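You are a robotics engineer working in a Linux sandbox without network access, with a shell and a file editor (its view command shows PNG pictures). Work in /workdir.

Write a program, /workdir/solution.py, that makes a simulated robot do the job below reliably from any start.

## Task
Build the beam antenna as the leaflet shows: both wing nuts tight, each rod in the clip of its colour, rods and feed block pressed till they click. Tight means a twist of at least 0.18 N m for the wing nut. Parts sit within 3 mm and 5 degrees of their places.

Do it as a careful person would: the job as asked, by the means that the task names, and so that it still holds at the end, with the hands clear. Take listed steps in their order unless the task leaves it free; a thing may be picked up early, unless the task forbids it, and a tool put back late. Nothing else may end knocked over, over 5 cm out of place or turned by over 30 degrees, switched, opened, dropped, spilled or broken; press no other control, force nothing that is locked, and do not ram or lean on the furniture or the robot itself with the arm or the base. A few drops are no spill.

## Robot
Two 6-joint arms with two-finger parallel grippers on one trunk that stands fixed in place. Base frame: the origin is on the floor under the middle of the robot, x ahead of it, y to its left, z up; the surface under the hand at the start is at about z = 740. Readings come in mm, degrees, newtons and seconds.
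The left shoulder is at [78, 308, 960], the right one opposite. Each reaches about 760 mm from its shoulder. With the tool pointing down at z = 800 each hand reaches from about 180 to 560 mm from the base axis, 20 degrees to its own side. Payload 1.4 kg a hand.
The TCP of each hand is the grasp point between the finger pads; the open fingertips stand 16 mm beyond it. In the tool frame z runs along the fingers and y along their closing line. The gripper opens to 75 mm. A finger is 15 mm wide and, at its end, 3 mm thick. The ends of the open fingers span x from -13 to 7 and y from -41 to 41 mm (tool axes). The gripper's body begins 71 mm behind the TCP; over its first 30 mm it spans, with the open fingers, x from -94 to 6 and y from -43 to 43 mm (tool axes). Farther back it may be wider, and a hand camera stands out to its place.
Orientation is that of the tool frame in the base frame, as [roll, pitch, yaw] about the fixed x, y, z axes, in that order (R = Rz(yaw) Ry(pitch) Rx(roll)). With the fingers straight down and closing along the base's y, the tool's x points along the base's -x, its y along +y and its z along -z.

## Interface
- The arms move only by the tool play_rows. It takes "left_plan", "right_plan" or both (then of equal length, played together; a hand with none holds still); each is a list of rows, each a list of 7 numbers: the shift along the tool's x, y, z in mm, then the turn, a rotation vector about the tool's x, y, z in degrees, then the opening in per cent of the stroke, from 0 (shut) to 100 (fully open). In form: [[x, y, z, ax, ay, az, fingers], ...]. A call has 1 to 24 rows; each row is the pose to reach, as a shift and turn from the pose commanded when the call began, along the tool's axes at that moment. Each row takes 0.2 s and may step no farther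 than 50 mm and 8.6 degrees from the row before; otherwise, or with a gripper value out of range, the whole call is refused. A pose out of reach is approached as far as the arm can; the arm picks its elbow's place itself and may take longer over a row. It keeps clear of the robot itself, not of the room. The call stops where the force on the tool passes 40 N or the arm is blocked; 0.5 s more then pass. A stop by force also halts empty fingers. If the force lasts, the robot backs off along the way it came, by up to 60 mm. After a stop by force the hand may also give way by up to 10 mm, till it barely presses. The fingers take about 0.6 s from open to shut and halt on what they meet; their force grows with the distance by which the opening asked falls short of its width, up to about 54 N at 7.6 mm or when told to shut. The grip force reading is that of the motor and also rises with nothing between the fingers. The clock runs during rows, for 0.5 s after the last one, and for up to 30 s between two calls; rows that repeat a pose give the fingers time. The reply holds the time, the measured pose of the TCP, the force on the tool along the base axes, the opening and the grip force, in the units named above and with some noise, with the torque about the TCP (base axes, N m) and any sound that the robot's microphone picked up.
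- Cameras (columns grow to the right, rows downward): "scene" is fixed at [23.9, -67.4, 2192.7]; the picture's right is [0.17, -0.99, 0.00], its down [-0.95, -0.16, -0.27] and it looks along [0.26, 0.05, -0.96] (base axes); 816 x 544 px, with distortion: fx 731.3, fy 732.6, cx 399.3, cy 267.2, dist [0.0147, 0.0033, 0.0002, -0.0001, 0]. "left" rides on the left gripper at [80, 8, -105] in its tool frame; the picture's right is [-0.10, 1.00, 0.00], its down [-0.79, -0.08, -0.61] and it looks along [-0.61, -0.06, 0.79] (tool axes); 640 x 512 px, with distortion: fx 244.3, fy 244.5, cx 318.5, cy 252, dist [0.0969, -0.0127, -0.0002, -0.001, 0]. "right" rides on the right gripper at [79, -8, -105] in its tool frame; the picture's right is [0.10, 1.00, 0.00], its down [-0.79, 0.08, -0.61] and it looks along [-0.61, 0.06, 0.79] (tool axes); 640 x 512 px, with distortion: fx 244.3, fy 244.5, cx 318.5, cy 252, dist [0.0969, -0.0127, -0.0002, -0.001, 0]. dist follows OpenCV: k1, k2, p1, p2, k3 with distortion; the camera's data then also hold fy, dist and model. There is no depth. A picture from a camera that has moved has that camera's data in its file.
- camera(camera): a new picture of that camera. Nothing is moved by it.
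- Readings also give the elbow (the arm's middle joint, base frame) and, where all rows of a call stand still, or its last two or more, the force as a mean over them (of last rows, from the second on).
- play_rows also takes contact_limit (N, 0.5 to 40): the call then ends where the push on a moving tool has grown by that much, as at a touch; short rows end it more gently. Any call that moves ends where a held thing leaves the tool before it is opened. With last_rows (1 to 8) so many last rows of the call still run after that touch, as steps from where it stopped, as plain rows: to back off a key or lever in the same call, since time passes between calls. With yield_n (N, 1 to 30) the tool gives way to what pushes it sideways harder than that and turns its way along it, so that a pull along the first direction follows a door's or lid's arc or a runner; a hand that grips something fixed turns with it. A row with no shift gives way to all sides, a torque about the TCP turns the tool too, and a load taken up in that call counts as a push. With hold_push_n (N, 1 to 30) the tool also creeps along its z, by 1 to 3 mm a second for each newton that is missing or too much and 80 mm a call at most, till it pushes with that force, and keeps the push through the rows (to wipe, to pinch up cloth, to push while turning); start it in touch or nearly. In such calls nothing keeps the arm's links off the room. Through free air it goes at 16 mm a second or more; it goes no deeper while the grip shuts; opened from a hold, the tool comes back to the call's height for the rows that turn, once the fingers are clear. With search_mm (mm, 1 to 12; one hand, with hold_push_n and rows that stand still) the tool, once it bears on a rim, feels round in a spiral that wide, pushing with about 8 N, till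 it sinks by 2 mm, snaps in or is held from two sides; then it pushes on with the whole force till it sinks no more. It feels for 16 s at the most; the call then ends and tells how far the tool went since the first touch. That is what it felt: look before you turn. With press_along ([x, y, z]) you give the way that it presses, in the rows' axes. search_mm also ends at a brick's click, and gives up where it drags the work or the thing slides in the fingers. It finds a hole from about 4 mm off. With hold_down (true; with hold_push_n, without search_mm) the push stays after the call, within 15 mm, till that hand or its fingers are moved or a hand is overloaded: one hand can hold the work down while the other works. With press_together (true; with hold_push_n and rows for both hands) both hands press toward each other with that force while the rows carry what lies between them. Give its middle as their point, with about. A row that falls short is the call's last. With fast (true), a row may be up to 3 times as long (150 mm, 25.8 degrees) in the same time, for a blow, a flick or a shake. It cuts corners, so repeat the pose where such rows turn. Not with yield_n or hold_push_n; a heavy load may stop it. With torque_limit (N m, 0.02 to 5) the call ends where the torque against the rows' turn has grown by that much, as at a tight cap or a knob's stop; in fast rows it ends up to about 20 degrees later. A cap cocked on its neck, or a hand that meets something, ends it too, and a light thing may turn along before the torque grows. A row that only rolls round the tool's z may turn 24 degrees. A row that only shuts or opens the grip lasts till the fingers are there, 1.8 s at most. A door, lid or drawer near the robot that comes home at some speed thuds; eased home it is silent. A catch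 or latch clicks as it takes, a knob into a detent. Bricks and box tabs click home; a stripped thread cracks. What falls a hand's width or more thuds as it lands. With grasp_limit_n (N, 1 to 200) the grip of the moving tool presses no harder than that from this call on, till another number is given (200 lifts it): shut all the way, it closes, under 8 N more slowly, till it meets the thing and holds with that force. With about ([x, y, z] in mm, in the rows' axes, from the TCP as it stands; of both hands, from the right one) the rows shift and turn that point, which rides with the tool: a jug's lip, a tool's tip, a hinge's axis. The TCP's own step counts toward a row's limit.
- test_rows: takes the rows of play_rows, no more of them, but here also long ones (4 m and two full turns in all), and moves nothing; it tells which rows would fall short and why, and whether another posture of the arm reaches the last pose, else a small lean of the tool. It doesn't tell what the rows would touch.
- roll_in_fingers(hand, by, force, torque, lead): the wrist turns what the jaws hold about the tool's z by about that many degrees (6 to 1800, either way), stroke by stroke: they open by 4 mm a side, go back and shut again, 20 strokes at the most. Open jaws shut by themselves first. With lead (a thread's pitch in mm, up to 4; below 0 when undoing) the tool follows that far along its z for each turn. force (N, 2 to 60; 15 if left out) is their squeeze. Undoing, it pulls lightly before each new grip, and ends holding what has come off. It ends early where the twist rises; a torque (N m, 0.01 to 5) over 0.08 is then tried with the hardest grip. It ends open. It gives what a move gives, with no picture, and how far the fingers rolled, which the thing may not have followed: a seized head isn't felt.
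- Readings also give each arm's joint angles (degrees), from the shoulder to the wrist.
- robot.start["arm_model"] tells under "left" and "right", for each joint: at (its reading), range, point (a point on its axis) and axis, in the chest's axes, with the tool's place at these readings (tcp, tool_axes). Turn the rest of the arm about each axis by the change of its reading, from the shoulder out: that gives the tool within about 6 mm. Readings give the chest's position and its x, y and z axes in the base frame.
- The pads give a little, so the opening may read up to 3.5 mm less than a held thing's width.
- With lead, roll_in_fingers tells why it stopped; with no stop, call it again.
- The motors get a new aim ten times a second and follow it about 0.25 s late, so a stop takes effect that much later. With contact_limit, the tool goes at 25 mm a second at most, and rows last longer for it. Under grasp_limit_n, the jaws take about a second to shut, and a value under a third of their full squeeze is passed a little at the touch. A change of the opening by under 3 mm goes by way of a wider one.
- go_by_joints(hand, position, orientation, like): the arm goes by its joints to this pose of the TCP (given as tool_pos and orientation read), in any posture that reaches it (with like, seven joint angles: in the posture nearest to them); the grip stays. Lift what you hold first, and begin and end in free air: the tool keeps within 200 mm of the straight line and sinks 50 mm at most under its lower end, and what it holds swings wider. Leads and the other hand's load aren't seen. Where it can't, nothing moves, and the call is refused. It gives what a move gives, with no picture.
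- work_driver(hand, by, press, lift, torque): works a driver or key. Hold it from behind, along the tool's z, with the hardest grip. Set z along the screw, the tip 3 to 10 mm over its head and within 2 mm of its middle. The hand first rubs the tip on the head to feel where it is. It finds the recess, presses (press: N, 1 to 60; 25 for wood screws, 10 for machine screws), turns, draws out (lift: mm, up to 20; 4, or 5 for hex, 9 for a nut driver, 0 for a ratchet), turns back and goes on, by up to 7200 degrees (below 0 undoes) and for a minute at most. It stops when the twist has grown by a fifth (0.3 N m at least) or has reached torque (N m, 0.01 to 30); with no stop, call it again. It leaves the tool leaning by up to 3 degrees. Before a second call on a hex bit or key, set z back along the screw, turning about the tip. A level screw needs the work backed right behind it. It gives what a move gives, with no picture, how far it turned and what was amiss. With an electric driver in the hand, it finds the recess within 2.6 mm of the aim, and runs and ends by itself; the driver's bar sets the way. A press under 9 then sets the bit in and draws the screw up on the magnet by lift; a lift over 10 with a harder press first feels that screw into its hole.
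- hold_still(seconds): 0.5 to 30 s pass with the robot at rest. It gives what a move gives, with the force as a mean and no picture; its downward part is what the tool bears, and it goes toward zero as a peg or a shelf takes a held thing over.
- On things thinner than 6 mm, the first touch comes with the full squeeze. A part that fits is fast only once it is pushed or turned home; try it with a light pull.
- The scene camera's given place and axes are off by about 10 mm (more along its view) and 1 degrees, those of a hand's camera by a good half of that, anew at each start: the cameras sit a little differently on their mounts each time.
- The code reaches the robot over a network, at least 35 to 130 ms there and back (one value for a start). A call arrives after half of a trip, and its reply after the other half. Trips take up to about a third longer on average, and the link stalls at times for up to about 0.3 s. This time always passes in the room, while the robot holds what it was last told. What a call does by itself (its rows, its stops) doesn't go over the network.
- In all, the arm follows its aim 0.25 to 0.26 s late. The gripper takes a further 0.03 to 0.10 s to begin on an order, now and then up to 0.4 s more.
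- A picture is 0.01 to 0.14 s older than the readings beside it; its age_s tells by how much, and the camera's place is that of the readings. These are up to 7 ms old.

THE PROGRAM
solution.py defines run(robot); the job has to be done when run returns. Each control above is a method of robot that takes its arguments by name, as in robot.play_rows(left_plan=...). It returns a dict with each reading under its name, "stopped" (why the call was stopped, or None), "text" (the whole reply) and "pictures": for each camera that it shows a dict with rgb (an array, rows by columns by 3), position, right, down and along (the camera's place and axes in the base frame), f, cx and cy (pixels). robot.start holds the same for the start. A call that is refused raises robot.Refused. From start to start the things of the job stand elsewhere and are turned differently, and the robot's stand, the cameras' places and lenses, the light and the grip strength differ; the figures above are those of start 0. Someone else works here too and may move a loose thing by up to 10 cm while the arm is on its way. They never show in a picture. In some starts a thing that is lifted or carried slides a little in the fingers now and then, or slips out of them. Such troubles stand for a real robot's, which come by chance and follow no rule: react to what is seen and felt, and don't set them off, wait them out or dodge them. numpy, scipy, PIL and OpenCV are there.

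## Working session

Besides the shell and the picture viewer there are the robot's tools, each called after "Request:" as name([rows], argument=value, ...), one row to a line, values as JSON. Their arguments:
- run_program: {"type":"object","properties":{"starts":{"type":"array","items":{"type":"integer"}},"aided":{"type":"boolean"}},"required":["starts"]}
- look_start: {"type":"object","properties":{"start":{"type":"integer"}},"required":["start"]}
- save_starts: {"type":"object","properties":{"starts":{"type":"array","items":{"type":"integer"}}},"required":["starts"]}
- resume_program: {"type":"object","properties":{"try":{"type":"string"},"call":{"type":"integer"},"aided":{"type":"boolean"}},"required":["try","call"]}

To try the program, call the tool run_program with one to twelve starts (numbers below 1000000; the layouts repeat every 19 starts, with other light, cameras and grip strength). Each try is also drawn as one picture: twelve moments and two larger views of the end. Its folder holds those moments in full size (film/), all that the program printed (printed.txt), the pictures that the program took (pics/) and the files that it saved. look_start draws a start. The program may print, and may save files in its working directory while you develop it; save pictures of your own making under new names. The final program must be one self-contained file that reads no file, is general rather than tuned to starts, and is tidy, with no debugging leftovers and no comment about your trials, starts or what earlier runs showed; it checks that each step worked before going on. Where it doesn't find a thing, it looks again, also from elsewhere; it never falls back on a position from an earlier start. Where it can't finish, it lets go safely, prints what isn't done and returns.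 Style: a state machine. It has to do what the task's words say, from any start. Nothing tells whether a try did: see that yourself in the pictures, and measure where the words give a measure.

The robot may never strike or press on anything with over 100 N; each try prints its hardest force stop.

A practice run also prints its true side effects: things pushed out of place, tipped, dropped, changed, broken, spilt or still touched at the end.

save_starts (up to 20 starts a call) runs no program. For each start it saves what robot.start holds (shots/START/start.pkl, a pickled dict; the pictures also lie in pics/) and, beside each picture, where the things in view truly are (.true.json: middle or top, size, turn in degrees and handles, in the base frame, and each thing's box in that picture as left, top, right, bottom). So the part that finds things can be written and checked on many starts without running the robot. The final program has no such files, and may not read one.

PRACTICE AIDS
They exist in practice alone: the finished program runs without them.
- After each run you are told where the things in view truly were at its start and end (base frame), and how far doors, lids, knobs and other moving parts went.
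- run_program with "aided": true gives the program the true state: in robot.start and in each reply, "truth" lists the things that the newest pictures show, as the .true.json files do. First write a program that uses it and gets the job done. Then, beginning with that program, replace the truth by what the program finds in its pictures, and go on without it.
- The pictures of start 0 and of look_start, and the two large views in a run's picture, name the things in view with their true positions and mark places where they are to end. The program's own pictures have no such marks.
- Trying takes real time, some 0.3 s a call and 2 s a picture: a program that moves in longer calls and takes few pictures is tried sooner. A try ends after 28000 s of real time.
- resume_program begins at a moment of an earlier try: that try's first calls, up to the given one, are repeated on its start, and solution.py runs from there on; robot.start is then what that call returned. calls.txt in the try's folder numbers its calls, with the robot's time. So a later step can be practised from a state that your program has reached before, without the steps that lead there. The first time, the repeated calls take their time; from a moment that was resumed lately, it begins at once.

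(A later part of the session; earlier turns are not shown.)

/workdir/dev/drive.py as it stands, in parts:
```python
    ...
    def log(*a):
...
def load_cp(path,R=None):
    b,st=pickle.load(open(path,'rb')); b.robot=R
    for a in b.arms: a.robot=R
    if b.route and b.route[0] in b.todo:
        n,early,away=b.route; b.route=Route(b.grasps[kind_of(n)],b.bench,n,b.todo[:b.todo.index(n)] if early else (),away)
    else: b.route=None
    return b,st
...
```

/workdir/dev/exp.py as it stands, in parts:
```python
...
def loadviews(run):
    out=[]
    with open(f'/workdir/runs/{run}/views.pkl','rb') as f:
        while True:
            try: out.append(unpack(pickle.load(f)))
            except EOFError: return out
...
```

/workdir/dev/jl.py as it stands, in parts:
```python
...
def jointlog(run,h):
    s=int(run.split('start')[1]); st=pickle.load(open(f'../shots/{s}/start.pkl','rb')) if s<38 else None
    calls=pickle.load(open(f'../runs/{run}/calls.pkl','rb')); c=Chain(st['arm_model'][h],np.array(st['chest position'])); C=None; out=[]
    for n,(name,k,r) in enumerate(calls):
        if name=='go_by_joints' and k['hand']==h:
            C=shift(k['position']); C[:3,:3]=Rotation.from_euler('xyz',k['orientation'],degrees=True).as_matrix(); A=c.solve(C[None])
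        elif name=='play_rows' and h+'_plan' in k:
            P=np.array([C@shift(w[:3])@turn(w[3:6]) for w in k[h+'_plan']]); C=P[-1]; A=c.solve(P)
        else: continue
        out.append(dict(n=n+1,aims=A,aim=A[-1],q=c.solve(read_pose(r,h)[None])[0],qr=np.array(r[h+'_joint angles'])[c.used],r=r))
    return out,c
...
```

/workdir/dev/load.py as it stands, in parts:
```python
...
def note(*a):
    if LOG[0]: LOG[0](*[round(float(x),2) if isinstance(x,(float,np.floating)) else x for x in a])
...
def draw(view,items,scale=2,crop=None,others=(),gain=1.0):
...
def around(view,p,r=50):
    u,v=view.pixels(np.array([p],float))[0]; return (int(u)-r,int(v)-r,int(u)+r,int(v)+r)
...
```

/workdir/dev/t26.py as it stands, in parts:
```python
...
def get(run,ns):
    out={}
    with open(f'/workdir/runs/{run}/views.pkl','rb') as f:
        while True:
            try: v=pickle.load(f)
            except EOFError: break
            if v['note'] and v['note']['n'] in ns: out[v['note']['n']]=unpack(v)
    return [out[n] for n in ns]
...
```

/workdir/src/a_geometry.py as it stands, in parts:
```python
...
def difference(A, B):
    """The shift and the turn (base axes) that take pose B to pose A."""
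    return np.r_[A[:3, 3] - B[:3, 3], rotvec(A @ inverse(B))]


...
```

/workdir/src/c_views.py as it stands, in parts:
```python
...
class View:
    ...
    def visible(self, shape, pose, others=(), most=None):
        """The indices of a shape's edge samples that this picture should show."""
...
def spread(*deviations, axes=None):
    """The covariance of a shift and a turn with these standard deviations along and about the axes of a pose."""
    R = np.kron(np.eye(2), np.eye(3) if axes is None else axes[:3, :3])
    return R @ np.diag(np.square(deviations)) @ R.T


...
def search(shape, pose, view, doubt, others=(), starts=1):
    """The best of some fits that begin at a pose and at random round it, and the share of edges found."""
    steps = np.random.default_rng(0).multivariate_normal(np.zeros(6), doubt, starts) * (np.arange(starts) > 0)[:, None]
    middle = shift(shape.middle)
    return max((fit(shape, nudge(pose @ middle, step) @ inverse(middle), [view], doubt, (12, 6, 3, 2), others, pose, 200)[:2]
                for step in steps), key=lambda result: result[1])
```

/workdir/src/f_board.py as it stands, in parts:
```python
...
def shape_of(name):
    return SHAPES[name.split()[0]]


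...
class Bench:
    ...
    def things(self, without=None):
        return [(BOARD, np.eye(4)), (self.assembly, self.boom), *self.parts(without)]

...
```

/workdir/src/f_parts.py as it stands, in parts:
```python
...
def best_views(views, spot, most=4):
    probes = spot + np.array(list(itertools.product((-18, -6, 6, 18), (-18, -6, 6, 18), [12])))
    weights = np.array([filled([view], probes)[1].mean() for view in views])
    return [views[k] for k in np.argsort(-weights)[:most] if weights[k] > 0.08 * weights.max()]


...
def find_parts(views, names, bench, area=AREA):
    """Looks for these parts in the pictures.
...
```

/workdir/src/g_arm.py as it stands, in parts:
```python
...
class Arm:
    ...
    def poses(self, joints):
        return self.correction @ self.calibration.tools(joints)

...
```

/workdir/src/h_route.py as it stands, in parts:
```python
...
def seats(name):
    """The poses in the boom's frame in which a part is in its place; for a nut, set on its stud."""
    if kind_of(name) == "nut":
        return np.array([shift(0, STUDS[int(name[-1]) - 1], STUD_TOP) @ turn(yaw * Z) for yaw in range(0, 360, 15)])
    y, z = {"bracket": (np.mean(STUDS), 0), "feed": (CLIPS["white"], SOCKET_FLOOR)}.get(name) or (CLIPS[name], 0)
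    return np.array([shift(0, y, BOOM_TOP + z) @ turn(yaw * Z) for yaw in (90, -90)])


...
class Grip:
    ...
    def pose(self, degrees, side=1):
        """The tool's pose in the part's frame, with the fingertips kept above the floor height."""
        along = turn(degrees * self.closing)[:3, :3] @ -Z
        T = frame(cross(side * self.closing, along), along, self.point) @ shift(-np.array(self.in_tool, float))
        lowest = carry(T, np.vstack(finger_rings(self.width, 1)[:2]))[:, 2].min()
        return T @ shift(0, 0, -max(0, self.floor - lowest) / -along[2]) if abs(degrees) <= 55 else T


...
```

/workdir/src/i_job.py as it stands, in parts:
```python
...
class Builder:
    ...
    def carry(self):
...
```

```bash
cd /workdir/dev; cat > calls.py <<'E'
import pickle,sys,numpy as np
np.set_printoptions(precision=1,suppress=True,linewidth=200)
C=pickle.load(open(f'/workdir/runs/{sys.argv[1]}/calls.pkl','rb'))
for n in range(int(sys.argv[2]),int(sys.argv[3])+1):
    name,k,r=C[n-1]
    if name=='camera': print(n,'cam'); continue
    h=k.get('hand') or ('left' if 'left_plan' in k else 'right'); p=np.array(k.get(h+'_plan',[[0]*7]))
    print(n,h[0],name[:4],len(p),p[-1],'->',r[h+'_tool_pos'],'w',r[h+'_grip_width'],r[h+'_finger_force'],'F',r[h+'_wrist_force'],r.get('heard') or '',(r['stopped'] or '')[:70],'OOR' if 'out of reach' in r['text'] else '')
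E
python calls.py 026_start40 220 237; ./lg 026_start40 0 104 | grep -v 'seen\|load'; ./lg 026_start39 135 290 | grep -v 'stroke\|turned\|TIGHT' | head -70
```

```text
220 r play 4 [15.9 -1.2 15.9 -0.6  0.  -0.8 32. ] -> [513.5, 27.5, 807.7] w 23.9 0.0 F [-1.1, 0.6, 0.9]   
221 r play 3 [0. 0. 0. 0. 0. 0. 0.] -> [512.7, 28.0, 808.0] w 11.3 51.9 F [-0.5, -0.2, 2.0]   
222 r play 14 [-12.2  13.8   1.5  58.2   3.5  68.3   0. ] -> [502.2, 39.2, 810.0] w 11.3 51.8 F [-0.9, -2.1, -0.7]   
223 r play 3 [ 0.  0.  0.  0.  0.  0. 32.] -> [503.0, 39.8, 809.2] w 24.4 0.1 F [-1.5, -1.8, -0.2]   
224 r play 6 [-29.7  -3.1 -24.1  -0.6  -0.6   0.5  32. ] -> [505.6, 36.9, 829.3] w 24.4 0.1 F [-0.3, -0.4, -1.3]   
225 r play 19 [  5.8  -7.   15.5 -58.6  -2.4 -69.   58.1] -> [513.5, 30.4, 835.8] w 43.3 0.1 F [1.1, 0.0, 0.2]   
226 cam
227 r play 4 [11.2  5.8 19.5  0.9  0.4  1.1 58.1] -> [511.0, 32.0, 816.2] w 43.3 0.0 F [0.0, 0.8, 1.2]   
228 r play 3 [0. 0. 0. 0. 0. 0. 0.] -> [510.8, 32.3, 816.1] w 30.8 51.7 F [0.4, 0.1, 2.3]   
229 r play 14 [-9.4  7.6 -1.9 61.2  3.4 72.2  0. ] -> [499.3, 35.6, 810.7] w 30.8 51.7 F [-2.2, -2.5, -0.2]   
230 r play 3 [ 0.   0.   0.   0.   0.   0.  58.1] -> [503.5, 39.6, 816.1] w 43.8 0.1 F [1.3, 0.8, 3.1]   
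231 r play 6 [-18.1  -6.1 -11.7   0.5   0.1  -0.9  58.1] -> [504.2, 35.2, 825.2] w 43.8 0.0 F [0.9, 1.5, 0.4]   
232 r play 19 [  4.   -3.5  13.8 -58.9  -4.2 -68.1  32. ] -> [510.9, 29.3, 833.8] w 30.7 51.5 F [0.0, -1.8, 3.9]   
233 cam
234 r play 10 [-11.1  18.5 -42.   13.4  16.6  22.4  13.3] -> [480.9, 25.0, 853.1] w 30.8 51.5 F [-0.9, 0.0, -2.3]   
235 cam
236 r play 14 [-10.5  21.6 -14.7   3.4   4.1 -55.4  13.3] -> [472.1, 30.1, 854.9] w 9.7 0.0 F [-1.9, -2.7, 0.1]  stopped in row 7 (right hand): the held thing left the tool; the comma 
237 r go_b 1 [0 0 0 0 0 0 0] -> [471.8, 30.4, 855.1] w 9.7 0.0 F [-0.3, 0.0, 0.2]   
0 == LOCATE None
2 == SURVEY None
27 == SEEK
46 == SEEK
46 == CHOOSE
46 plan orange 4.12 left 6 16.0 True 30.3
46 == PICK orange
49 follow orange 0.62 0.6 [-0.5 0.2 -0.0 -0.1 -0.0 0.3] [-0.6 -0.0 -0.6 -3.4 0.5 -1.2]
53 at grasp [-0.29 0.0 0.4 -0.1 -0.1 0.0] [-1.1 0.6 0.6]
55 grip 4.8 0.62 0.6 [-1.5 -0.4 -0.8 -1.5 -0.4 3.9] [-0.1 -0.2 -0.3 0.0 -2.3 0.7]
56 == CARRY orange
57 destination 4.27 False [-164.4 226.0 761.4 ]
58 == PUT_DOWN orange
61 put [0.09 -1. -0.6 -0.0 -0.1 -0.1] [-0.2 0.7 0.5]
64 follow orange 0.62 0.6 [2.1 0.0 -0.0 -0.1 -0.1 -0.1] [2.2 -0.0 -0.7 -1.8 -1.2 0.0]
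64 == CHOOSE
64 plan bracket 0.37 left 18.5 30.5 False 30.0
64 == PICK bracket
67 follow bracket 0.67 0.6 [-0.2 0.1 -0.0 -0.2 -0.3 0.0] [0.2 0.0 -0.1 -1.2 -1.1 -0.8]
69 at grasp [0.92 -0.1 -0.5 -0.3 -0. 0.2] [-1.7 0.8 1.4]
71 grip 17.1 0.68 0.6 [-0.0 -0.1 -0.0 0.0 -0.3 0.0] [-0.1 -0.1 0.1 0.4 -0.3 0.7]
72 == CARRY bracket
73 destination -0.22 True [0.4 188.3 785.7]
74 == INSERT bracket
79 tap 1 [0.68 -0.4 0. ] [-0. 0.] [-0.0 0.2 0.3 0.4 0.1 0.0] [0.7 0.1 4.3] False
80 press 3 [-0.35 -0.4 0.3 0.3 0.0 -0.3] [-0.6 -0.2 2.5] False
84 offset bracket 0.61 [-0.0 0.8 0.3 -1.1 -1.0 -1.7 ]
84 == CHOOSE
84 plan nut 1 0.37 right 31.6 43.6 False 30.0
84 == PICK nut 1
88 follow nut 1 0.56 0.5 [-0.3 0.4 -0.0 -0.0 0.0 0.1 ] [-0.4 0.5 0.0 -0.8 -0.0 -0.4]
93 at grasp [-0.26 0.5 0.3 -0.0 -0.5 0.0] [-2.1 -0.1 -0.5]
95 grip 30.8 0.64 0.6 [-0.0 -0.1 0.1 -0.0 -0.0 -0.3 ] [-1.0 1.2 0.9 -1.0 -0.0 -3.3]
96 == CARRY nut 1
97 destination -0.22 True [-0.3 217.9 797.2]
98 == START_NUT nut 1
103 tap 1 [0.64 0.4 0. ] [-0. 0.] [-0.0 -0.7 -1.2 0.0 0.0 -0.1] [-3.4 -1.2 2.5] False
104 started 70 [0.2 -0.81 -0.4 -0.2 -0.1 0.2 ] [-1. -1.9 -0.7] [-0.0 -0.0 0.0]
138 nut 0.57 795.1 [0.8 -0.2 0.0 0.1 0.0 1.3]
147 nut 0.63 794.8 [0.9 -0.2 -0.0 0.0 0.0 0.4]
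156 nut 0.49 794.4 [0.9 -0.2 -0.1 0.1 0.0 -1.0]
156 nut 0.5 794.48 [0.8 -0.2 -0.1 0.1 0.0 -1.0]
165 nut 0.63 794.3 [0.9 -0.1 0.1 0.0 0.1 -2.7]
171 TROUBLE the right arm cannot reach there
171 == RECOVER nut 1
175 nut 0.51 793.9 [0.7 -0.2 -0.0 0.1 0.0 2.6]
175 nut 0.53 794.0 [0.6 -0.2 -0.0 0.1 0.0 2.6]
183 nut 0.63 793.7 [0.9 -0.0 0.0 0.0 0.1 -2.3]
190 nut 0.55 793.6 [0.7 -0.2 0.0 0.1 0.0 1.6]
190 nut 0.55 793.5 [0.7 -0.2 0.0 0.1 -0.0 1.7]
198 nut 0.64 793.2 [1.0 -0.2 -0.0 0.0 0.1 -3.3]
204 TROUBLE the right arm cannot reach there
204 == RECOVER nut 1
208 nut 0.6 793.15 [0.8 -0.2 0.1 0.1 -0.0 3.4]
215 nut 0.63 792.7 [1.2 -0.0 -0.1 0.0 0.1 -0.5]
222 nut 0.59 792.5 [1.0 -0.1 0.0 0.1 0.0 0.1]
231 nut 0.64 792.3 [0.9 -0.1 0.0 0.0 0.1 -3.1]
239 nut 0.49 792.1 [0.7 -0.1 0.0 0.0 -0.0 2.8]
239 nut 0.5 792.12 [0.7 -0.2 0.0 0.0 -0.0 2.9]
246 nut 0.62 791.8 [1.2 -0.1 -0.0 0.0 0.0 1.0]
253 nut 0.47 791.4 [0.9 -0.1 -0.0 0.1 -0.0 -1.8]
253 nut 0.47 791.4 [0.9 -0.1 -0.0 0.1 -0.0 -1.9]
257 TROUBLE the right arm cannot reach there
257 == RECOVER nut 1
261 nut 0.63 791.0 [1.0 -0.2 -0.1 0.0 0.1 -2.5]
268 nut 0.49 790.9 [0.5 -0.1 0.1 0.1 0.0 1.7 ]
268 nut 0.49 790.8 [0.5 -0.1 0.0 0.1 0.0 1.5]
277 nut 0.64 790.7 [1.0 -0.0 0.1 0.0 0.0 -1.2]
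285 nut 0.49 790.1 [1.0 -0.3 -0.2 0.1 0.0 1. ]
285 nut 0.4 789.92 [0.0 -0.1 -0.5 0.0 -0.0 -8.1]
285 LOST nut 1 [-1.91 215.3 790.4]
285 == SEEK
290 seen nut 1 0.37 0.0 [-133.1 329.4 765.8] 60.24
```

```bash
cd /workdir/dev; ./lg 026_start41 214 280 | grep -v 'load\|at grasp'; echo; ./lg 026_start41 628 640; ./lg 026_start41 735 800 | grep -v 'load\|at grasp'; echo; ./lg 026_start44 455 466;  ./lg 026_start45 424 432; ./lg 026_start45 490 497; ./lg 026_start43 38 45;  ./lg 026_start43 563 567
```

```text
214 wring 0.3 [-0.29 0.3 -0.2 0.0 0.1 3.6] [-1.3 0.8 -0.5]
215 wring 0.37 [-0.4 0.2 -0.2 0.0 0.1 4.2] [-4.2 1.3 0.7]
216 wring 0.42 [-0.2 0.1 -0.1 -0. 0.2 4.6] [-0.7 0.9 -0.1]
216 turned 34.44 True None [-0.7 0.9 -0.1] [0.1 -0.0 0.4]
219 nut 0.63 789.6 [-0.0 0.1 0.0 -0.0 0.0 0.2]
219 == CHOOSE
219 plan nut 2 0.0 left 31.6 43.6 False 0.11
219 == PICK nut 2
223 follow nut 2 0.26 0.3 [0.2 0.1 0.0 -0. 0.0 -0.0] [1.2 -0.8 0.0 -0. 0.2 0.5]
223 LOST nut 2 [-180.73 246.0 752.0]
223 == SEEK
227 seen nut 2 0.59 0.2 [2.6 167.4 762.9] 5.5
227 == SEEK
227 == CHOOSE
227 plan nut 2 5.75 left 31.6 40.0 False 3.25
227 == PICK nut 2
230 follow nut 2 0.0 0.37 [0. 0. 0. 0. 0. 0.] [2.8 1.1 -0. -0.0 0.1 0.1]
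230 LOST nut 2 [2.72 167.6 752. ]
230 == SEEK
242 seen nut 2 0.59 0.2 [9.6 141.2 763.2] 50.47
242 == SEEK
242 == CHOOSE
242 plan nut 2 6.34 left 2.6 16.0 False 27.69
242 == PICK nut 2
245 follow nut 2 0.54 0.3 [-0.2 -0.3 0.1 0.2 0.1 -0.1] [4.0 2.3 -0.4 6.7 2.9 -1.6]
254 follow nut 2 0.53 0.6 [-0.0 0.7 -0.0 -0.0 0.2 0.0] [-0.1 1.4 -0.2 1.5 -1.7 -14.0]
254 == CHOOSE
254 plan nut 2 5.29 left 2.6 16.0 False 4.96
254 == PICK nut 2
258 follow nut 2 0.54 0.6 [0.4 0.3 0.1 0.1 -1.2 0.5] [0.7 0.7 2.4 -11.3 -1.3 4.4]
258 == CHOOSE
258 plan nut 2 5.44 right 2.6 12.0 False 19.3
258 == PICK nut 2
262 follow nut 2 0.45 0.4 [-0.2 -0.0 0.0 -0.2 0.2 0.5] [-5.1 3.2 0.6 -1.6 0.8 -0.5]
262 LOST nut 2 [11.4 135.66 759.4]
262 == SEEK
266 seen nut 2 0.42 0.1 [-134.8 170.2 761.9] 8.7
276 seen nut 2 0.38 0.0 [-134.2 168.7 764.7] 14.11

629 offset red 0.66 [0.1 0.0 0.4 0.0 3.5 0.5]
629 == CHOOSE
629 plan orange 0.31 right 20 32.0 False 32.5
629 == PICK orange
632 follow orange 0.08 0.1 [0.0 -0.0 -0.0 -0.3 -0.0 -1.1] [8.0 1.3 -1.4 0.2 0.7 -4.5]
632 LOST orange [-125.55 317.1 753.4]
632 == SEEK
638 seen orange 0.72 0.2 [-162.9 215.1 762.7] 2.07
638 == SEEK
638 == CHOOSE
638 plan orange 0.05 right 20 32.0 False 10.0
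638 == PICK orange
736 tap 1 [0.79 0.1 0. ] [-0. 0.] [-0.7 3.0 8.4 0.2 0.1 0.2] [1.9 0. 7.2] False
736 == INSERT green
740 tap 2 [1.19 -1.5 -0.1] [0. -0.] [-0.5 -0.1 0.6 -0.1 0.3 0.1] [0.3 0.2 2.6] True
741 press 5 [-0.09 1.8 0.5 0. 0.3 0.4] [2.6 -1.2 7.5] True
745 offset green 0.64 [0.1 0.1 -0.4 0.7 -0.2 0.4]
745 == CHOOSE
745 plan blue 0.0 right 20 32.0 False 0.0
745 == PICK blue
748 follow blue 0.61 0.6 [0.0 -0.3 -0.0 0.1 -0.0 0.1] [0.4 -0.3 -0.3 0.4 -1.4 0.1]
756 grip 18.9 0.58 0.6 [1.3 -0.0 -0.0 0.0 -0.4 -0.0] [0.1 -0.5 -0.7 -0.6 -0.3 -0.0]
757 == CARRY blue
758 destination -0.4 True [-0.93 -215.3 785.7]
760 == INSERT blue
765 tap 1 [0.8 0.01 0. ] [-0. 0.] [1.5 3.8 8.2 -0.0 0.0 0.5 ] [1.6 0.9 8.6] False
765 == INSERT blue
769 tap 2 [-0.04 -2.1 -0.2] [0. -0.] [0.1 -0.1 1.1 0.0 0.1 0.0] [0.6 0.5 2.8] False
770 press 5 [0.14 1.5 -0.2 0.1 0.0 0.2] [0.1 0.1 8. ] True
771 press 9 [0.13 2.6 -0.8 0.0 0.0 0.4 ] [1.4 0.2 11.7] True
775 offset blue 0.64 [0.5 -0.0 -0.0 0.1 -0.3 0.1 ]
775 == CHOOSE
775 == INSPECT blue
777 offset blue 0.64 [0.4 -0.2 -0.2 -0.2 0.3 0.0]
777 offset green 0.51 [0.1 0.2 3.7 0.1 3.3 -5.2]
779 offset green 0.46 [0.8 0.4 4.0 1.5 0.3 -1.7]
781 offset green 0.59 [1.2 0.4 2.8 0.9 2.8 -4.1 ]
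783 offset green 0.43 [0.5 0.6 4.5 0.6 2.1 1.5]
783 LOST green [0.64 -166.0 785.7]
783 == SEEK
795 seen green 0.31 0.0 [16.1 -145.2 760.9] 89.88

455 put [-1.54 0.9 -0.2 0.5 0.5 0.1 ] [-0.8 1. 2.9]
458 follow feed 0.12 0.2 [-0.0 -0.8 0. -0. 0. 0.1] [-8.0 -13.6 -0.1 -0.9 0.4 -5.0]
458 LOST feed [-57.22 -185.6 751.7]
458 == SEEK
462 seen feed 0.77 0.1 [-70.7 -195.0 760.6] 91.31
462 == SEEK
462 == CHOOSE
462 plan feed 1.19 left 30 42.0 False 50.0
462 == PICK feed
465 follow feed 0.79 0.8 [0.3 0.3 0.1 -0.0 0.0 -0.2] [1.7 1.0 0.1 -0.3 -0.1 -0.5]
424 load 0.73 0.7 26.6 [0.1 0.0 -0.2 -0.0 -0.1 -0.0] [1.4 -0.3 -2.3 0.5 0.3 0.3]
426 put [-0.36 0.4 -2.5 0.3 0.1 -0.2] [-0.1 -2. -0.1]
429 follow black 0.5 0.56 [-1.4 1.4 0. 0.0 0.0 -0.0] [-1.9 2.1 -0.3 -0.5 -0.9 -1.3]
429 LOST black [-92.98 59.2 750.3]
429 == SEEK
492 at grasp [-5.8 -1.29 -4.2 -0.4 1.5 -0.3] [1.1 -0.1 0.8]
495 follow feed 0.2 0.34 [0.0 0.2 -0.0 0.3 0.2 -0.9] [13.8 -0.1 0.6 1.6 3.4 -6.3]
495 LOST feed [120.28 -184.0 752. ]
495 == SEEK
39 at grasp [0.92 0.0 0.0 -0.1 -0.1 0.0] [0.1 -0.3 3.1]
41 grip 17.5 0.72 0.7 [-0.7 0.3 0.1 -0.0 0.1 -0.1] [-0.0 0.0 0.1 -0.5 -0.2 0.3 ]
42 TROUBLE the left arm stopped: stopped in row 6 (left hand): the held thing left the tool; the commanded pose is now the measured one
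42 == RECOVER bracket
44 LOST bracket [-153.14 80.7 801.4]
44 == SEEK
566 follow yellow 0.14 0.5 [0.5 -0.8 0.0 -0.2 -0.3 0.8] [1.7 -8.7 -2.3 1.0 8.0 -1.3]
566 LOST yellow [148.78 -275.4 750.9]
566 == SEEK
```

```bash
cd /workdir/dev; cat > t30.py <<'E'
from exp import *
from t26 import get
vs=get('026_start41',[745,777,779,781,783]); ims=[]
for v in vs:
    N=v.note; P=N['boom']@seats('green')[0]; sh=shape_of('green')
    others=[(BOOM,N['boom'])]+[(shape_of(k),N['boom']@p) for k,p in N['mounted'].items() if k!='green']
    P=N['boom']@N['mounted']['green']
    seen,f=search(sh,P,v,spread(.7,.7,3,2,2,2),others,4); p0,f0,_=fit(sh,P,[v],[.3,.3,.3,.5,.5,.5],(3,2),others,most=200)
    print(N['n'],f,difference(seen,P),f0)
    c=around(v,carry(P,sh.middle),50); ims.append(np.vstack([draw(v,[],3.2,c),draw(v,[(sh,P)],3.2,c,others)]))
cv2.imwrite('../v/s.png',np.hstack(ims))
E
cat t26.py | head -12; python t30.py
```

```text
from exp import *
def get(run,ns):
    out={}
    with open(f'/workdir/runs/{run}/views.pkl','rb') as f:
        while True:
            try: v=pickle.load(f)
            except EOFError: break
            if v['note'] and v['note']['n'] in ns: out[v['note']['n']]=unpack(v)
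    return [out[n] for n in ns]
if __name__=='__main__':
    a,b,c=get('024_start5',[456,521,522]); d,e=get('025_start1',[403,405])
    ims=[draw(a,[(SHAPES['feed'],a.note['loose']['feed']),(FIXTURE,np.eye(4))],1)]
745 0.6419857119619939 [ 0.14  0.12 -0.47  0.72 -0.29  0.42] 0.6354393400088075
777 0.5127387595828888 [ 0.16  0.21  3.77  0.13  3.31 -5.24] 0.1715828832146739
779 0.456015697794147 [ 0.82  0.43  4.04  1.56  0.36 -1.79] 0.32916155810442926
781 0.5889288850686045 [ 1.24  0.46  2.83  0.98  2.81 -4.1 ] 0.21460163671436563
783 0.43437385928730415 [0.56 0.66 4.5  0.62 2.12 1.56] 0.26878722676825345
```

View /workdir/v/s.png

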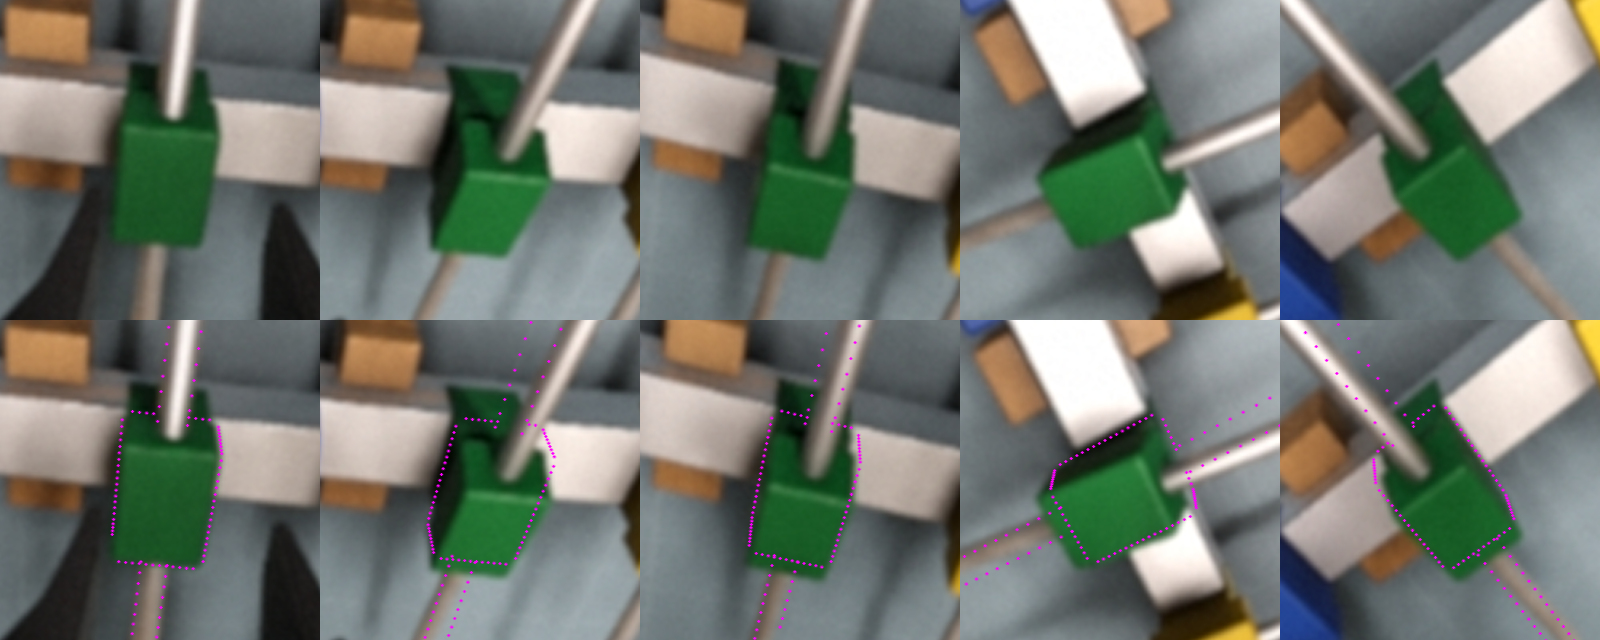

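```bash
cd /workdir/dev; grep -H -B1 'TROUBLE.*\(left the tool\|slipped\)' ../runs/02[2-6]*/log.txt | sed 's/..\/runs\///' | cut -c1-130; cat > t31.py <<'E'
from drive import *
from t26 import get
ims=[]
for run,cp,ns,name,c in (('026_start42',50,[52,54,56,58,60,62],'nut 1',(32,45)),('026_start41',223,[225,227],'nut 2',(-180,246))):
    b,st=load_cp(f'/workdir/runs/{run}/cp/{cp}.pkl'); vs=[v for v in loadviews(run) if cp<v.note['n']<=ns[-1]]
    for v in vs: v.odd=None
    area=np.clip([np.array(c)-150,np.array(c)+150],*AREA); F,d=find_parts(vs,[name],b.bench,area); r=F[name]; print(r.score,r.margin,r.pose[:3,3],[v.note['n'] for v in vs],np.array(d)[:,:2].tolist() if d else '')
    for v in best_views(vs,r.pose[:3,3])[:4]:
        print(len(v.visible(SHAPES['nut'],r.pose,b.bench.things(name))),end=' ')
        ims.append(draw(v,[(SHAPES['nut'],r.pose)],3.2,around(v,r.pose[:3,3],50),b.bench.things(name)))
cv2.imwrite('../v/s.png',np.hstack(ims[:6]))
E
python t31.py
```

```text
024_start3/log.txt-[43 101.4]    destination -0.4 True [  0.03 189.   785.7 ]
024_start3/log.txt:[44 104.1]    TROUBLE the left arm stopped: stopped in row 10 (left hand): the held thing left the tool; the co
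--
024_start5/log.txt-[907 1424.4]    load 0.8 0.81 26.7 [ 0.02  0.   -0.05  0.04 -0.06  0.03] [ 0.1  -0.01 -0.19  0.06 -0.29  0.08]
024_start5/log.txt:[909 1426.8]    TROUBLE the right arm stopped: stopped in row 2 (right hand): the held thing left the tool; the
--
024_start5/log.txt-[976 1539.2]    destination inf False None
024_start5/log.txt:[977 1540.8]    TROUBLE the right arm stopped: stopped in row 1 (right hand): the held thing left the tool; the
--
026_start40/log.txt-[235 475.5]    look right 0.41 [ 1.38  0.53  1.83 -0.12  0.35  0.46] boom [0.16 0.3  0.02]
026_start40/log.txt:[236 477.5]    TROUBLE the right arm stopped: stopped in row 7 (right hand): the held thing left the tool; the
--
026_start43/log.txt-[41 98.1]    grip 17.5 0.72 0.71 [-0.7   0.33  0.17 -0.06  0.17 -0.16] [-0.07  0.07  0.18 -0.59 -0.26  0.3 ]
026_start43/log.txt:[42 100.4]    TROUBLE the left arm stopped: stopped in row 6 (left hand): the held thing left the tool; the co
0.5820845435054816 0.18332090424552167 [ 33.15  43.65 751.32] [52, 54, 56, 58, 60, 62] [[-19.0, 174.0], [20.0, 126.0], [179.0, -105.0], [179.0, -21.0]]
67 126 196 35 0.6205598300846803 0.08484934626029728 [-46.05 354.11 768.46] [225, 227] [[-160.0, 216.0], [-136.0, 174.0], [-31.0, 228.0], [-31.0, 156.0], [-199.0, 384.0], [-31.0, 204.0]]
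59 
```

View /workdir/v/s.png

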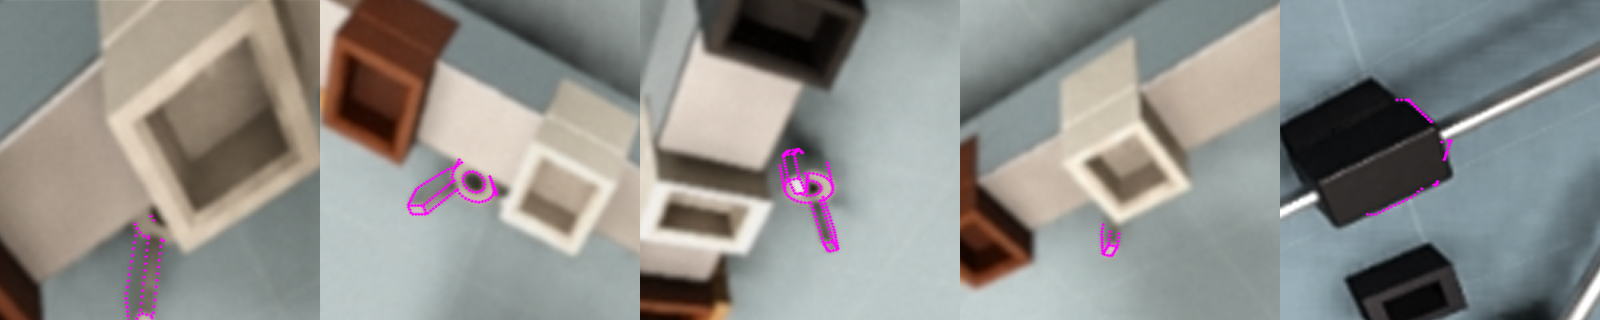

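```bash
cd /workdir; cat src/b_shapes.py | sed -n 1,150p
```

```text
# ---------------------------------------------------------------------------- shapes

SHARP, ROUND_LEFT, ROUND_RIGHT = range(3)


class Shape:
    """A rigid thing made of convex solids, with points sampled along its edges and over its surface."""

    def __init__(self, spacing=2.0):
        self.spacing = spacing
        self.rows, self.solids, self.corners, self.clouds = [], [], [], []

    def edge(self, a, b, n1, n2, radius=0.0, kind=SHARP, count=None):
        a, b = np.array(a, float), np.array(b, float)
        count = count or max(1, round(norm(b - a) / self.spacing))
        for share in (np.arange(count) + 0.5) / count:
            self.rows.append(np.r_[a + share * (b - a), unit(b - a), n1, n2, radius, kind])

    def solid(self, corners):
        corners = np.array(corners, float)
        planes = np.unique(ConvexHull(corners).equations.round(6), axis=0)
        self.solids.append(planes)
        self.corners.append(corners)
        if np.ptp(corners, axis=0).prod() < 1e6:
            ticks = [np.linspace(a, b, int((b - a) / 2.5) + 2) for a, b in zip(corners.min(0), corners.max(0))]
            grid = np.stack(np.meshgrid(*ticks), -1).reshape(-1, 3)
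            heights = grid @ planes[:, :3].T + planes[:, 3]
            height, nearest = heights.max(1), planes[heights.argmax(1), :3]
            self.clouds.append((grid - height[:, None] * nearest)[abs(height) < 1.1])

    def box(self, low, high, radius=0.0, edges=True, foot=True):
        span = np.array([low, high], float)
        inner = span + [[radius], [-radius]]
        for k in range(3 if edges else 0):
            i, j = (k + 1) % 3, (k + 2) % 3
            for si, sj in itertools.product((0, 1), repeat=2):
                ends = inner.copy()
                ends[:, i], ends[:, j] = inner[si, i], inner[sj, j]
                n1, n2 = np.eye(3)[i] * (2 * si - 1), np.eye(3)[j] * (2 * sj - 1)
                if foot or min(n1[2], n2[2]) >= 0:
                    self.edge(*ends, n1, n2, radius)
        self.solid(list(itertools.product(*((span + inner) / 2).T)))

    def socket(self, middle, outer, inner, low, high):
        """Four walls round an upright rectangular hole."""
        at = np.array([*middle, 0.0])
        for k, side in itertools.product((0, 1), (-1, 1)):
            out, along = np.eye(3)[k] * side, np.eye(3)[1 - k]
            for half, n in ((outer, out), (inner, -out)):
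                mid = at + out * half[k] + Z * high
                self.edge(mid - along * half[1 - k], mid + along * half[1 - k], n, Z)
            mid = at + out * outer[k] + Z * low
            self.edge(mid - along * outer[1 - k], mid + along * outer[1 - k], out, -Z)
            across = along * side * (1 - 2 * k)
            post = at + out * outer[k] + across * outer[1 - k]
            self.edge(post + Z * low, post + Z * high, out, across)
            self.solid([at + out * depth + along * outer[1 - k] * s + Z * z
                        for depth in (inner[k], outer[k]) for s in (-1, 1) for z in (low, high)])

    def circle(self, middle, axis, radius, hole=False):
        T = frame(X if abs(axis[0]) < 0.9 else Y, axis)
        count = max(10, round(2 * np.pi * radius / self.spacing))
        for t in np.arange(count) * 2 * np.pi / count:
            out = T[:3, :2] @ [np.cos(t), np.sin(t)]
            point, along = middle + radius * out, cross(axis, out)
            self.edge(point - along, point + along, -out if hole else out, axis, count=1)

    def cylinder(self, a, b, radius, rims=(True, True), count=None):
        a, b = np.array(a, float), np.array(b, float)
        axis = unit(b - a)
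        for kind in (ROUND_LEFT, ROUND_RIGHT):
            self.edge(a, b, axis, axis, radius, kind, count)
        for end, out, shown in zip((a, b), (-axis, axis), rims):
            if shown:
                self.circle(end, out, radius)
        T = frame(X if abs(axis[0]) < 0.9 else Y, axis)
        ring = [radius * T[:3, :2] @ [np.cos(t), np.sin(t)] for t in np.arange(8) * np.pi / 4]
        self.solid([end + r for end in (a, b) for r in ring])

    def plate(self, outline, half, shown):
        """A convex outline in the x-z plane, thick along y; shown lists the sides that are edges."""
        points = np.array([[x, 0, z] for x, z in outline], float)
        sides = [(points[i], points[(i + 1) % len(points)]) for i in range(len(points))]
        normals = [unit(cross(b - a, Y)) for a, b in sides]
        normals = [n * np.sign(n @ (a - points.mean(0))) for n, (a, _) in zip(normals, sides)]
        for i in shown:
            a, b = sides[i]
            for s in (-1, 1):
                self.edge(a + s * half * Y, b + s * half * Y, normals[i], s * Y)
            if (i + 1) % len(points) in shown:
                self.edge(b - half * Y, b + half * Y, normals[i], normals[(i + 1) % len(points)])
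        self.solid([p + s * half * Y for p in points for s in (-1, 1)])

    def add(self, other, pose):
        back = pose[:3, :3].T
        self.rows += list(np.c_[carry(pose, other.point), other.along @ back, other.n1 @ back, other.n2 @ back,
                                other.radius, other.kind])
        self.solids += [np.c_[p[:, :3] @ back, p[:, 3] - p[:, :3] @ back @ pose[:3, 3]] for p in other.solids]
        self.corners += [carry(pose, corners) for corners in other.corners]
        self.clouds.append(carry(pose, other.cloud))

    def done(self):
        rows = np.array(self.rows)
        self.point, self.along, self.n1, self.n2 = (rows[:, i:i + 3] for i in (0, 3, 6, 9))
        self.radius, self.kind = rows[:, 12], rows[:, 13]
        self.planes = np.vstack(self.solids)
        self.first = np.cumsum([0] + [len(s) for s in self.solids[:-1]])
        self.hull, self.cloud = np.vstack(self.corners), np.vstack([np.zeros((0, 3)), *self.clouds])
        self.middle = (self.hull.min(0) + self.hull.max(0)) / 2
        return self

    def within(self, k):
        """Which surface points belong to this one of the solids."""
        return (self.cloud @ self.solids[k][:, :3].T + self.solids[k][:, 3]).max(1) < 0.5

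    def outline(self, eye):
        """Where the edge samples show from the eye, and which of them make an edge in its picture."""
        sight = self.point - eye
        front1, front2 = (sight * self.n1).sum(1) < 0, (sight * self.n2).sum(1) < 0
        aside, out = unit(cross(self.along, sight)), unit(self.n1 + self.n2)
        curved = self.kind >= ROUND_LEFT
        side = np.where(curved, np.where(self.kind == ROUND_LEFT, 1, -1), np.sign((aside * out).sum(1)))
        rim = curved | (front1 != front2)
        points = self.point + self.radius[:, None] * np.where(rim[:, None], aside * side[:, None], out)
        return points, rim | (front1 & (self.radius < 1))

    def hides(self, eye, points, depth=0.35):
        """Which points lie behind or inside this shape, seen from the eye."""
        normals = self.planes[:, :3].astype(np.float32)
        start = (normals @ eye + self.planes[:, 3] + depth).astype(np.float32)
        rate = (points - eye).astype(np.float32) @ normals.T
        rate[np.abs(rate) < 1e-6] = 1e-6
        meet = -start / rate
        enter = np.maximum.reduceat(np.where(rate < 0, meet, 0), self.first, axis=1)
        leave = np.minimum.reduceat(np.where(rate > 0, meet, 1), self.first, axis=1)
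        return (enter < leave).any(1)


def thinned(points, spacing):
    """The means of the points in each cell of a grid."""
    cells = np.unique(np.floor(points / spacing).astype(int), axis=0, return_inverse=True)[1].ravel()
    return np.column_stack([np.bincount(cells, column) for column in points.T]) / np.bincount(cells)[:, None]


def joined(items):
    """One shape made of several, each with its pose."""
    whole = Shape()
    for shape, pose in items:
        whole.add(shape, pose)
    return whole.done()
```

```bash
cd /workdir/dev; cat > t32.py <<'E'
from drive import *
import glob
for n in (216,223,230,233):
    b,st=load_cp(f'/workdir/runs/026_start40/cp/{n}.pkl'); a=b.arm; print(n,a.joints,a.slack,a.pose[:3,3],a.poses(a.aim)[0,:3,3])
# rises after strokes in all runs
R=[]
for r in sorted(glob.glob('../runs/026_*')):
    C=pickle.load(open(r+'/calls.pkl','rb')); L=open(r+'/log.txt').read().splitlines(); out=[]
    for l in L:
        if 'turned' in l and 'False' in l:
            n=int(l[1:].split()[0]); 
            try:
                h='left' if 'left_plan' in C[n][1] else 'right'; out.append(round(C[n+1][2][h+'_tool_pos'][2]-C[n][2][h+'_tool_pos'][2]))
            except Exception: pass
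    print(r[-2:],out[:40])
E
python t32.py; ./lg 026_start39 262 286
```

```text
216 [ 44.47  65.9   43.42  54.06 125.68  57.66] [ 0.19  1.13 -1.42  1.19  0.77  0.26] [ -8.53 222.9  814.97] [-10.16 222.94 811.23]
223 [ 44.44  65.49  45.79  51.66 125.72  55.83] [ 0.17  0.07  0.9  -0.55  0.32  0.5 ] [ -9.33 221.92 808.77] [-11.85 222.33 804.21]
230 [ 44.69  71.24  32.67  63.05 127.55  62.32] [ 0.19  0.82 -0.78  0.63  0.14  1.07] [ -7.93 220.74 815.1 ] [-10.46 222.73 810.75]
233 [ 32.26  48.89  73.88  23.23  70.16 -27.21] [ 0.08  0.49  2.02 -2.15  0.32 -0.98] [ -4.01 209.33 835.28] [ -6.63 207.25 822.15]
38 []
39 [19, 19, 34, 19, 20, 21, 17, 0, 20, 25, 23, 0, 17, 21, 18, 21, 21, 20, 0, 22, 19, 20]
40 [20, 22, 18, 20, 25, 19, 20, 20, 19, 18, 22, 20, 20, 20, 20, 9]
41 [22, 22, 22, 23, 23, 22, 22, 22, 22, 22, 22, 22, 22, 22, 21, 21, 21, 21, 22, 20, 22, 22]
42 []
43 [22, 23, 22, 21, 21, 21, 22, 22, 22, 21, 23, 22, 23, 22, 23, 22, 23, 23, 23, 22, 21]
44 [21, 22, 22, 21, 21, 20, 20, 22, 21, 21, 22, 22, 21, 23, 21, 22, 21, 21, 21, 21, 21]
45 [23, 23, 22, 22, 23, 22, 23, 21, 22, 21, 22, 23, 23, 23, 23, 23, 21, 21, 23, 22, 22, 22]
46 [22, 21, 21, 23, 21, 21, 22, 21, 22, 21]
47 [22, 23, 21, 21, 21, 21, 21, 21, 21, 22, 21, 23, 20, 23, 23, 20, 20, 22, 20, 20, 22, 22]
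263 stroke right 85 -50 30.8 [-0.76 -1.0 -0.4 0.0 -0.2 -0.3]
264 turned 84.53 False None [-2. -3.4 0.1] [0.0 -0.0 0.0]
265 == TIGHTEN nut 1
268 nut 0.49 790.9 [0.5 -0.1 0.1 0.1 0.0 1.7 ]
268 nut 0.49 790.8 [0.5 -0.1 0.0 0.1 0.0 1.5]
272 stroke right 90 -50 11.2 [0.79 0.8 2.1 -0.1 -0.0 -0.3]
273 turned 89.38 False None [-2.2 -2.6 0.5] [-0.1 0. 0.0]
274 == TIGHTEN nut 1
277 nut 0.64 790.7 [1.0 -0.0 0.1 0.0 0.0 -1.2]
280 stroke right 90 50 30.8 [-0.65 0.2 0.5 0.1 -0.1 -0.1]
281 turned 88.99 False None [-2. -2.9 -1.3] [-0.1 -0.1 0.0]
282 == TIGHTEN nut 1
285 nut 0.49 790.1 [1.0 -0.3 -0.2 0.1 0.0 1. ]
285 nut 0.4 789.92 [0.0 -0.1 -0.5 0.0 -0.0 -8.1]
285 LOST nut 1 [-1.91 215.3 790.4]
285 == SEEK
```

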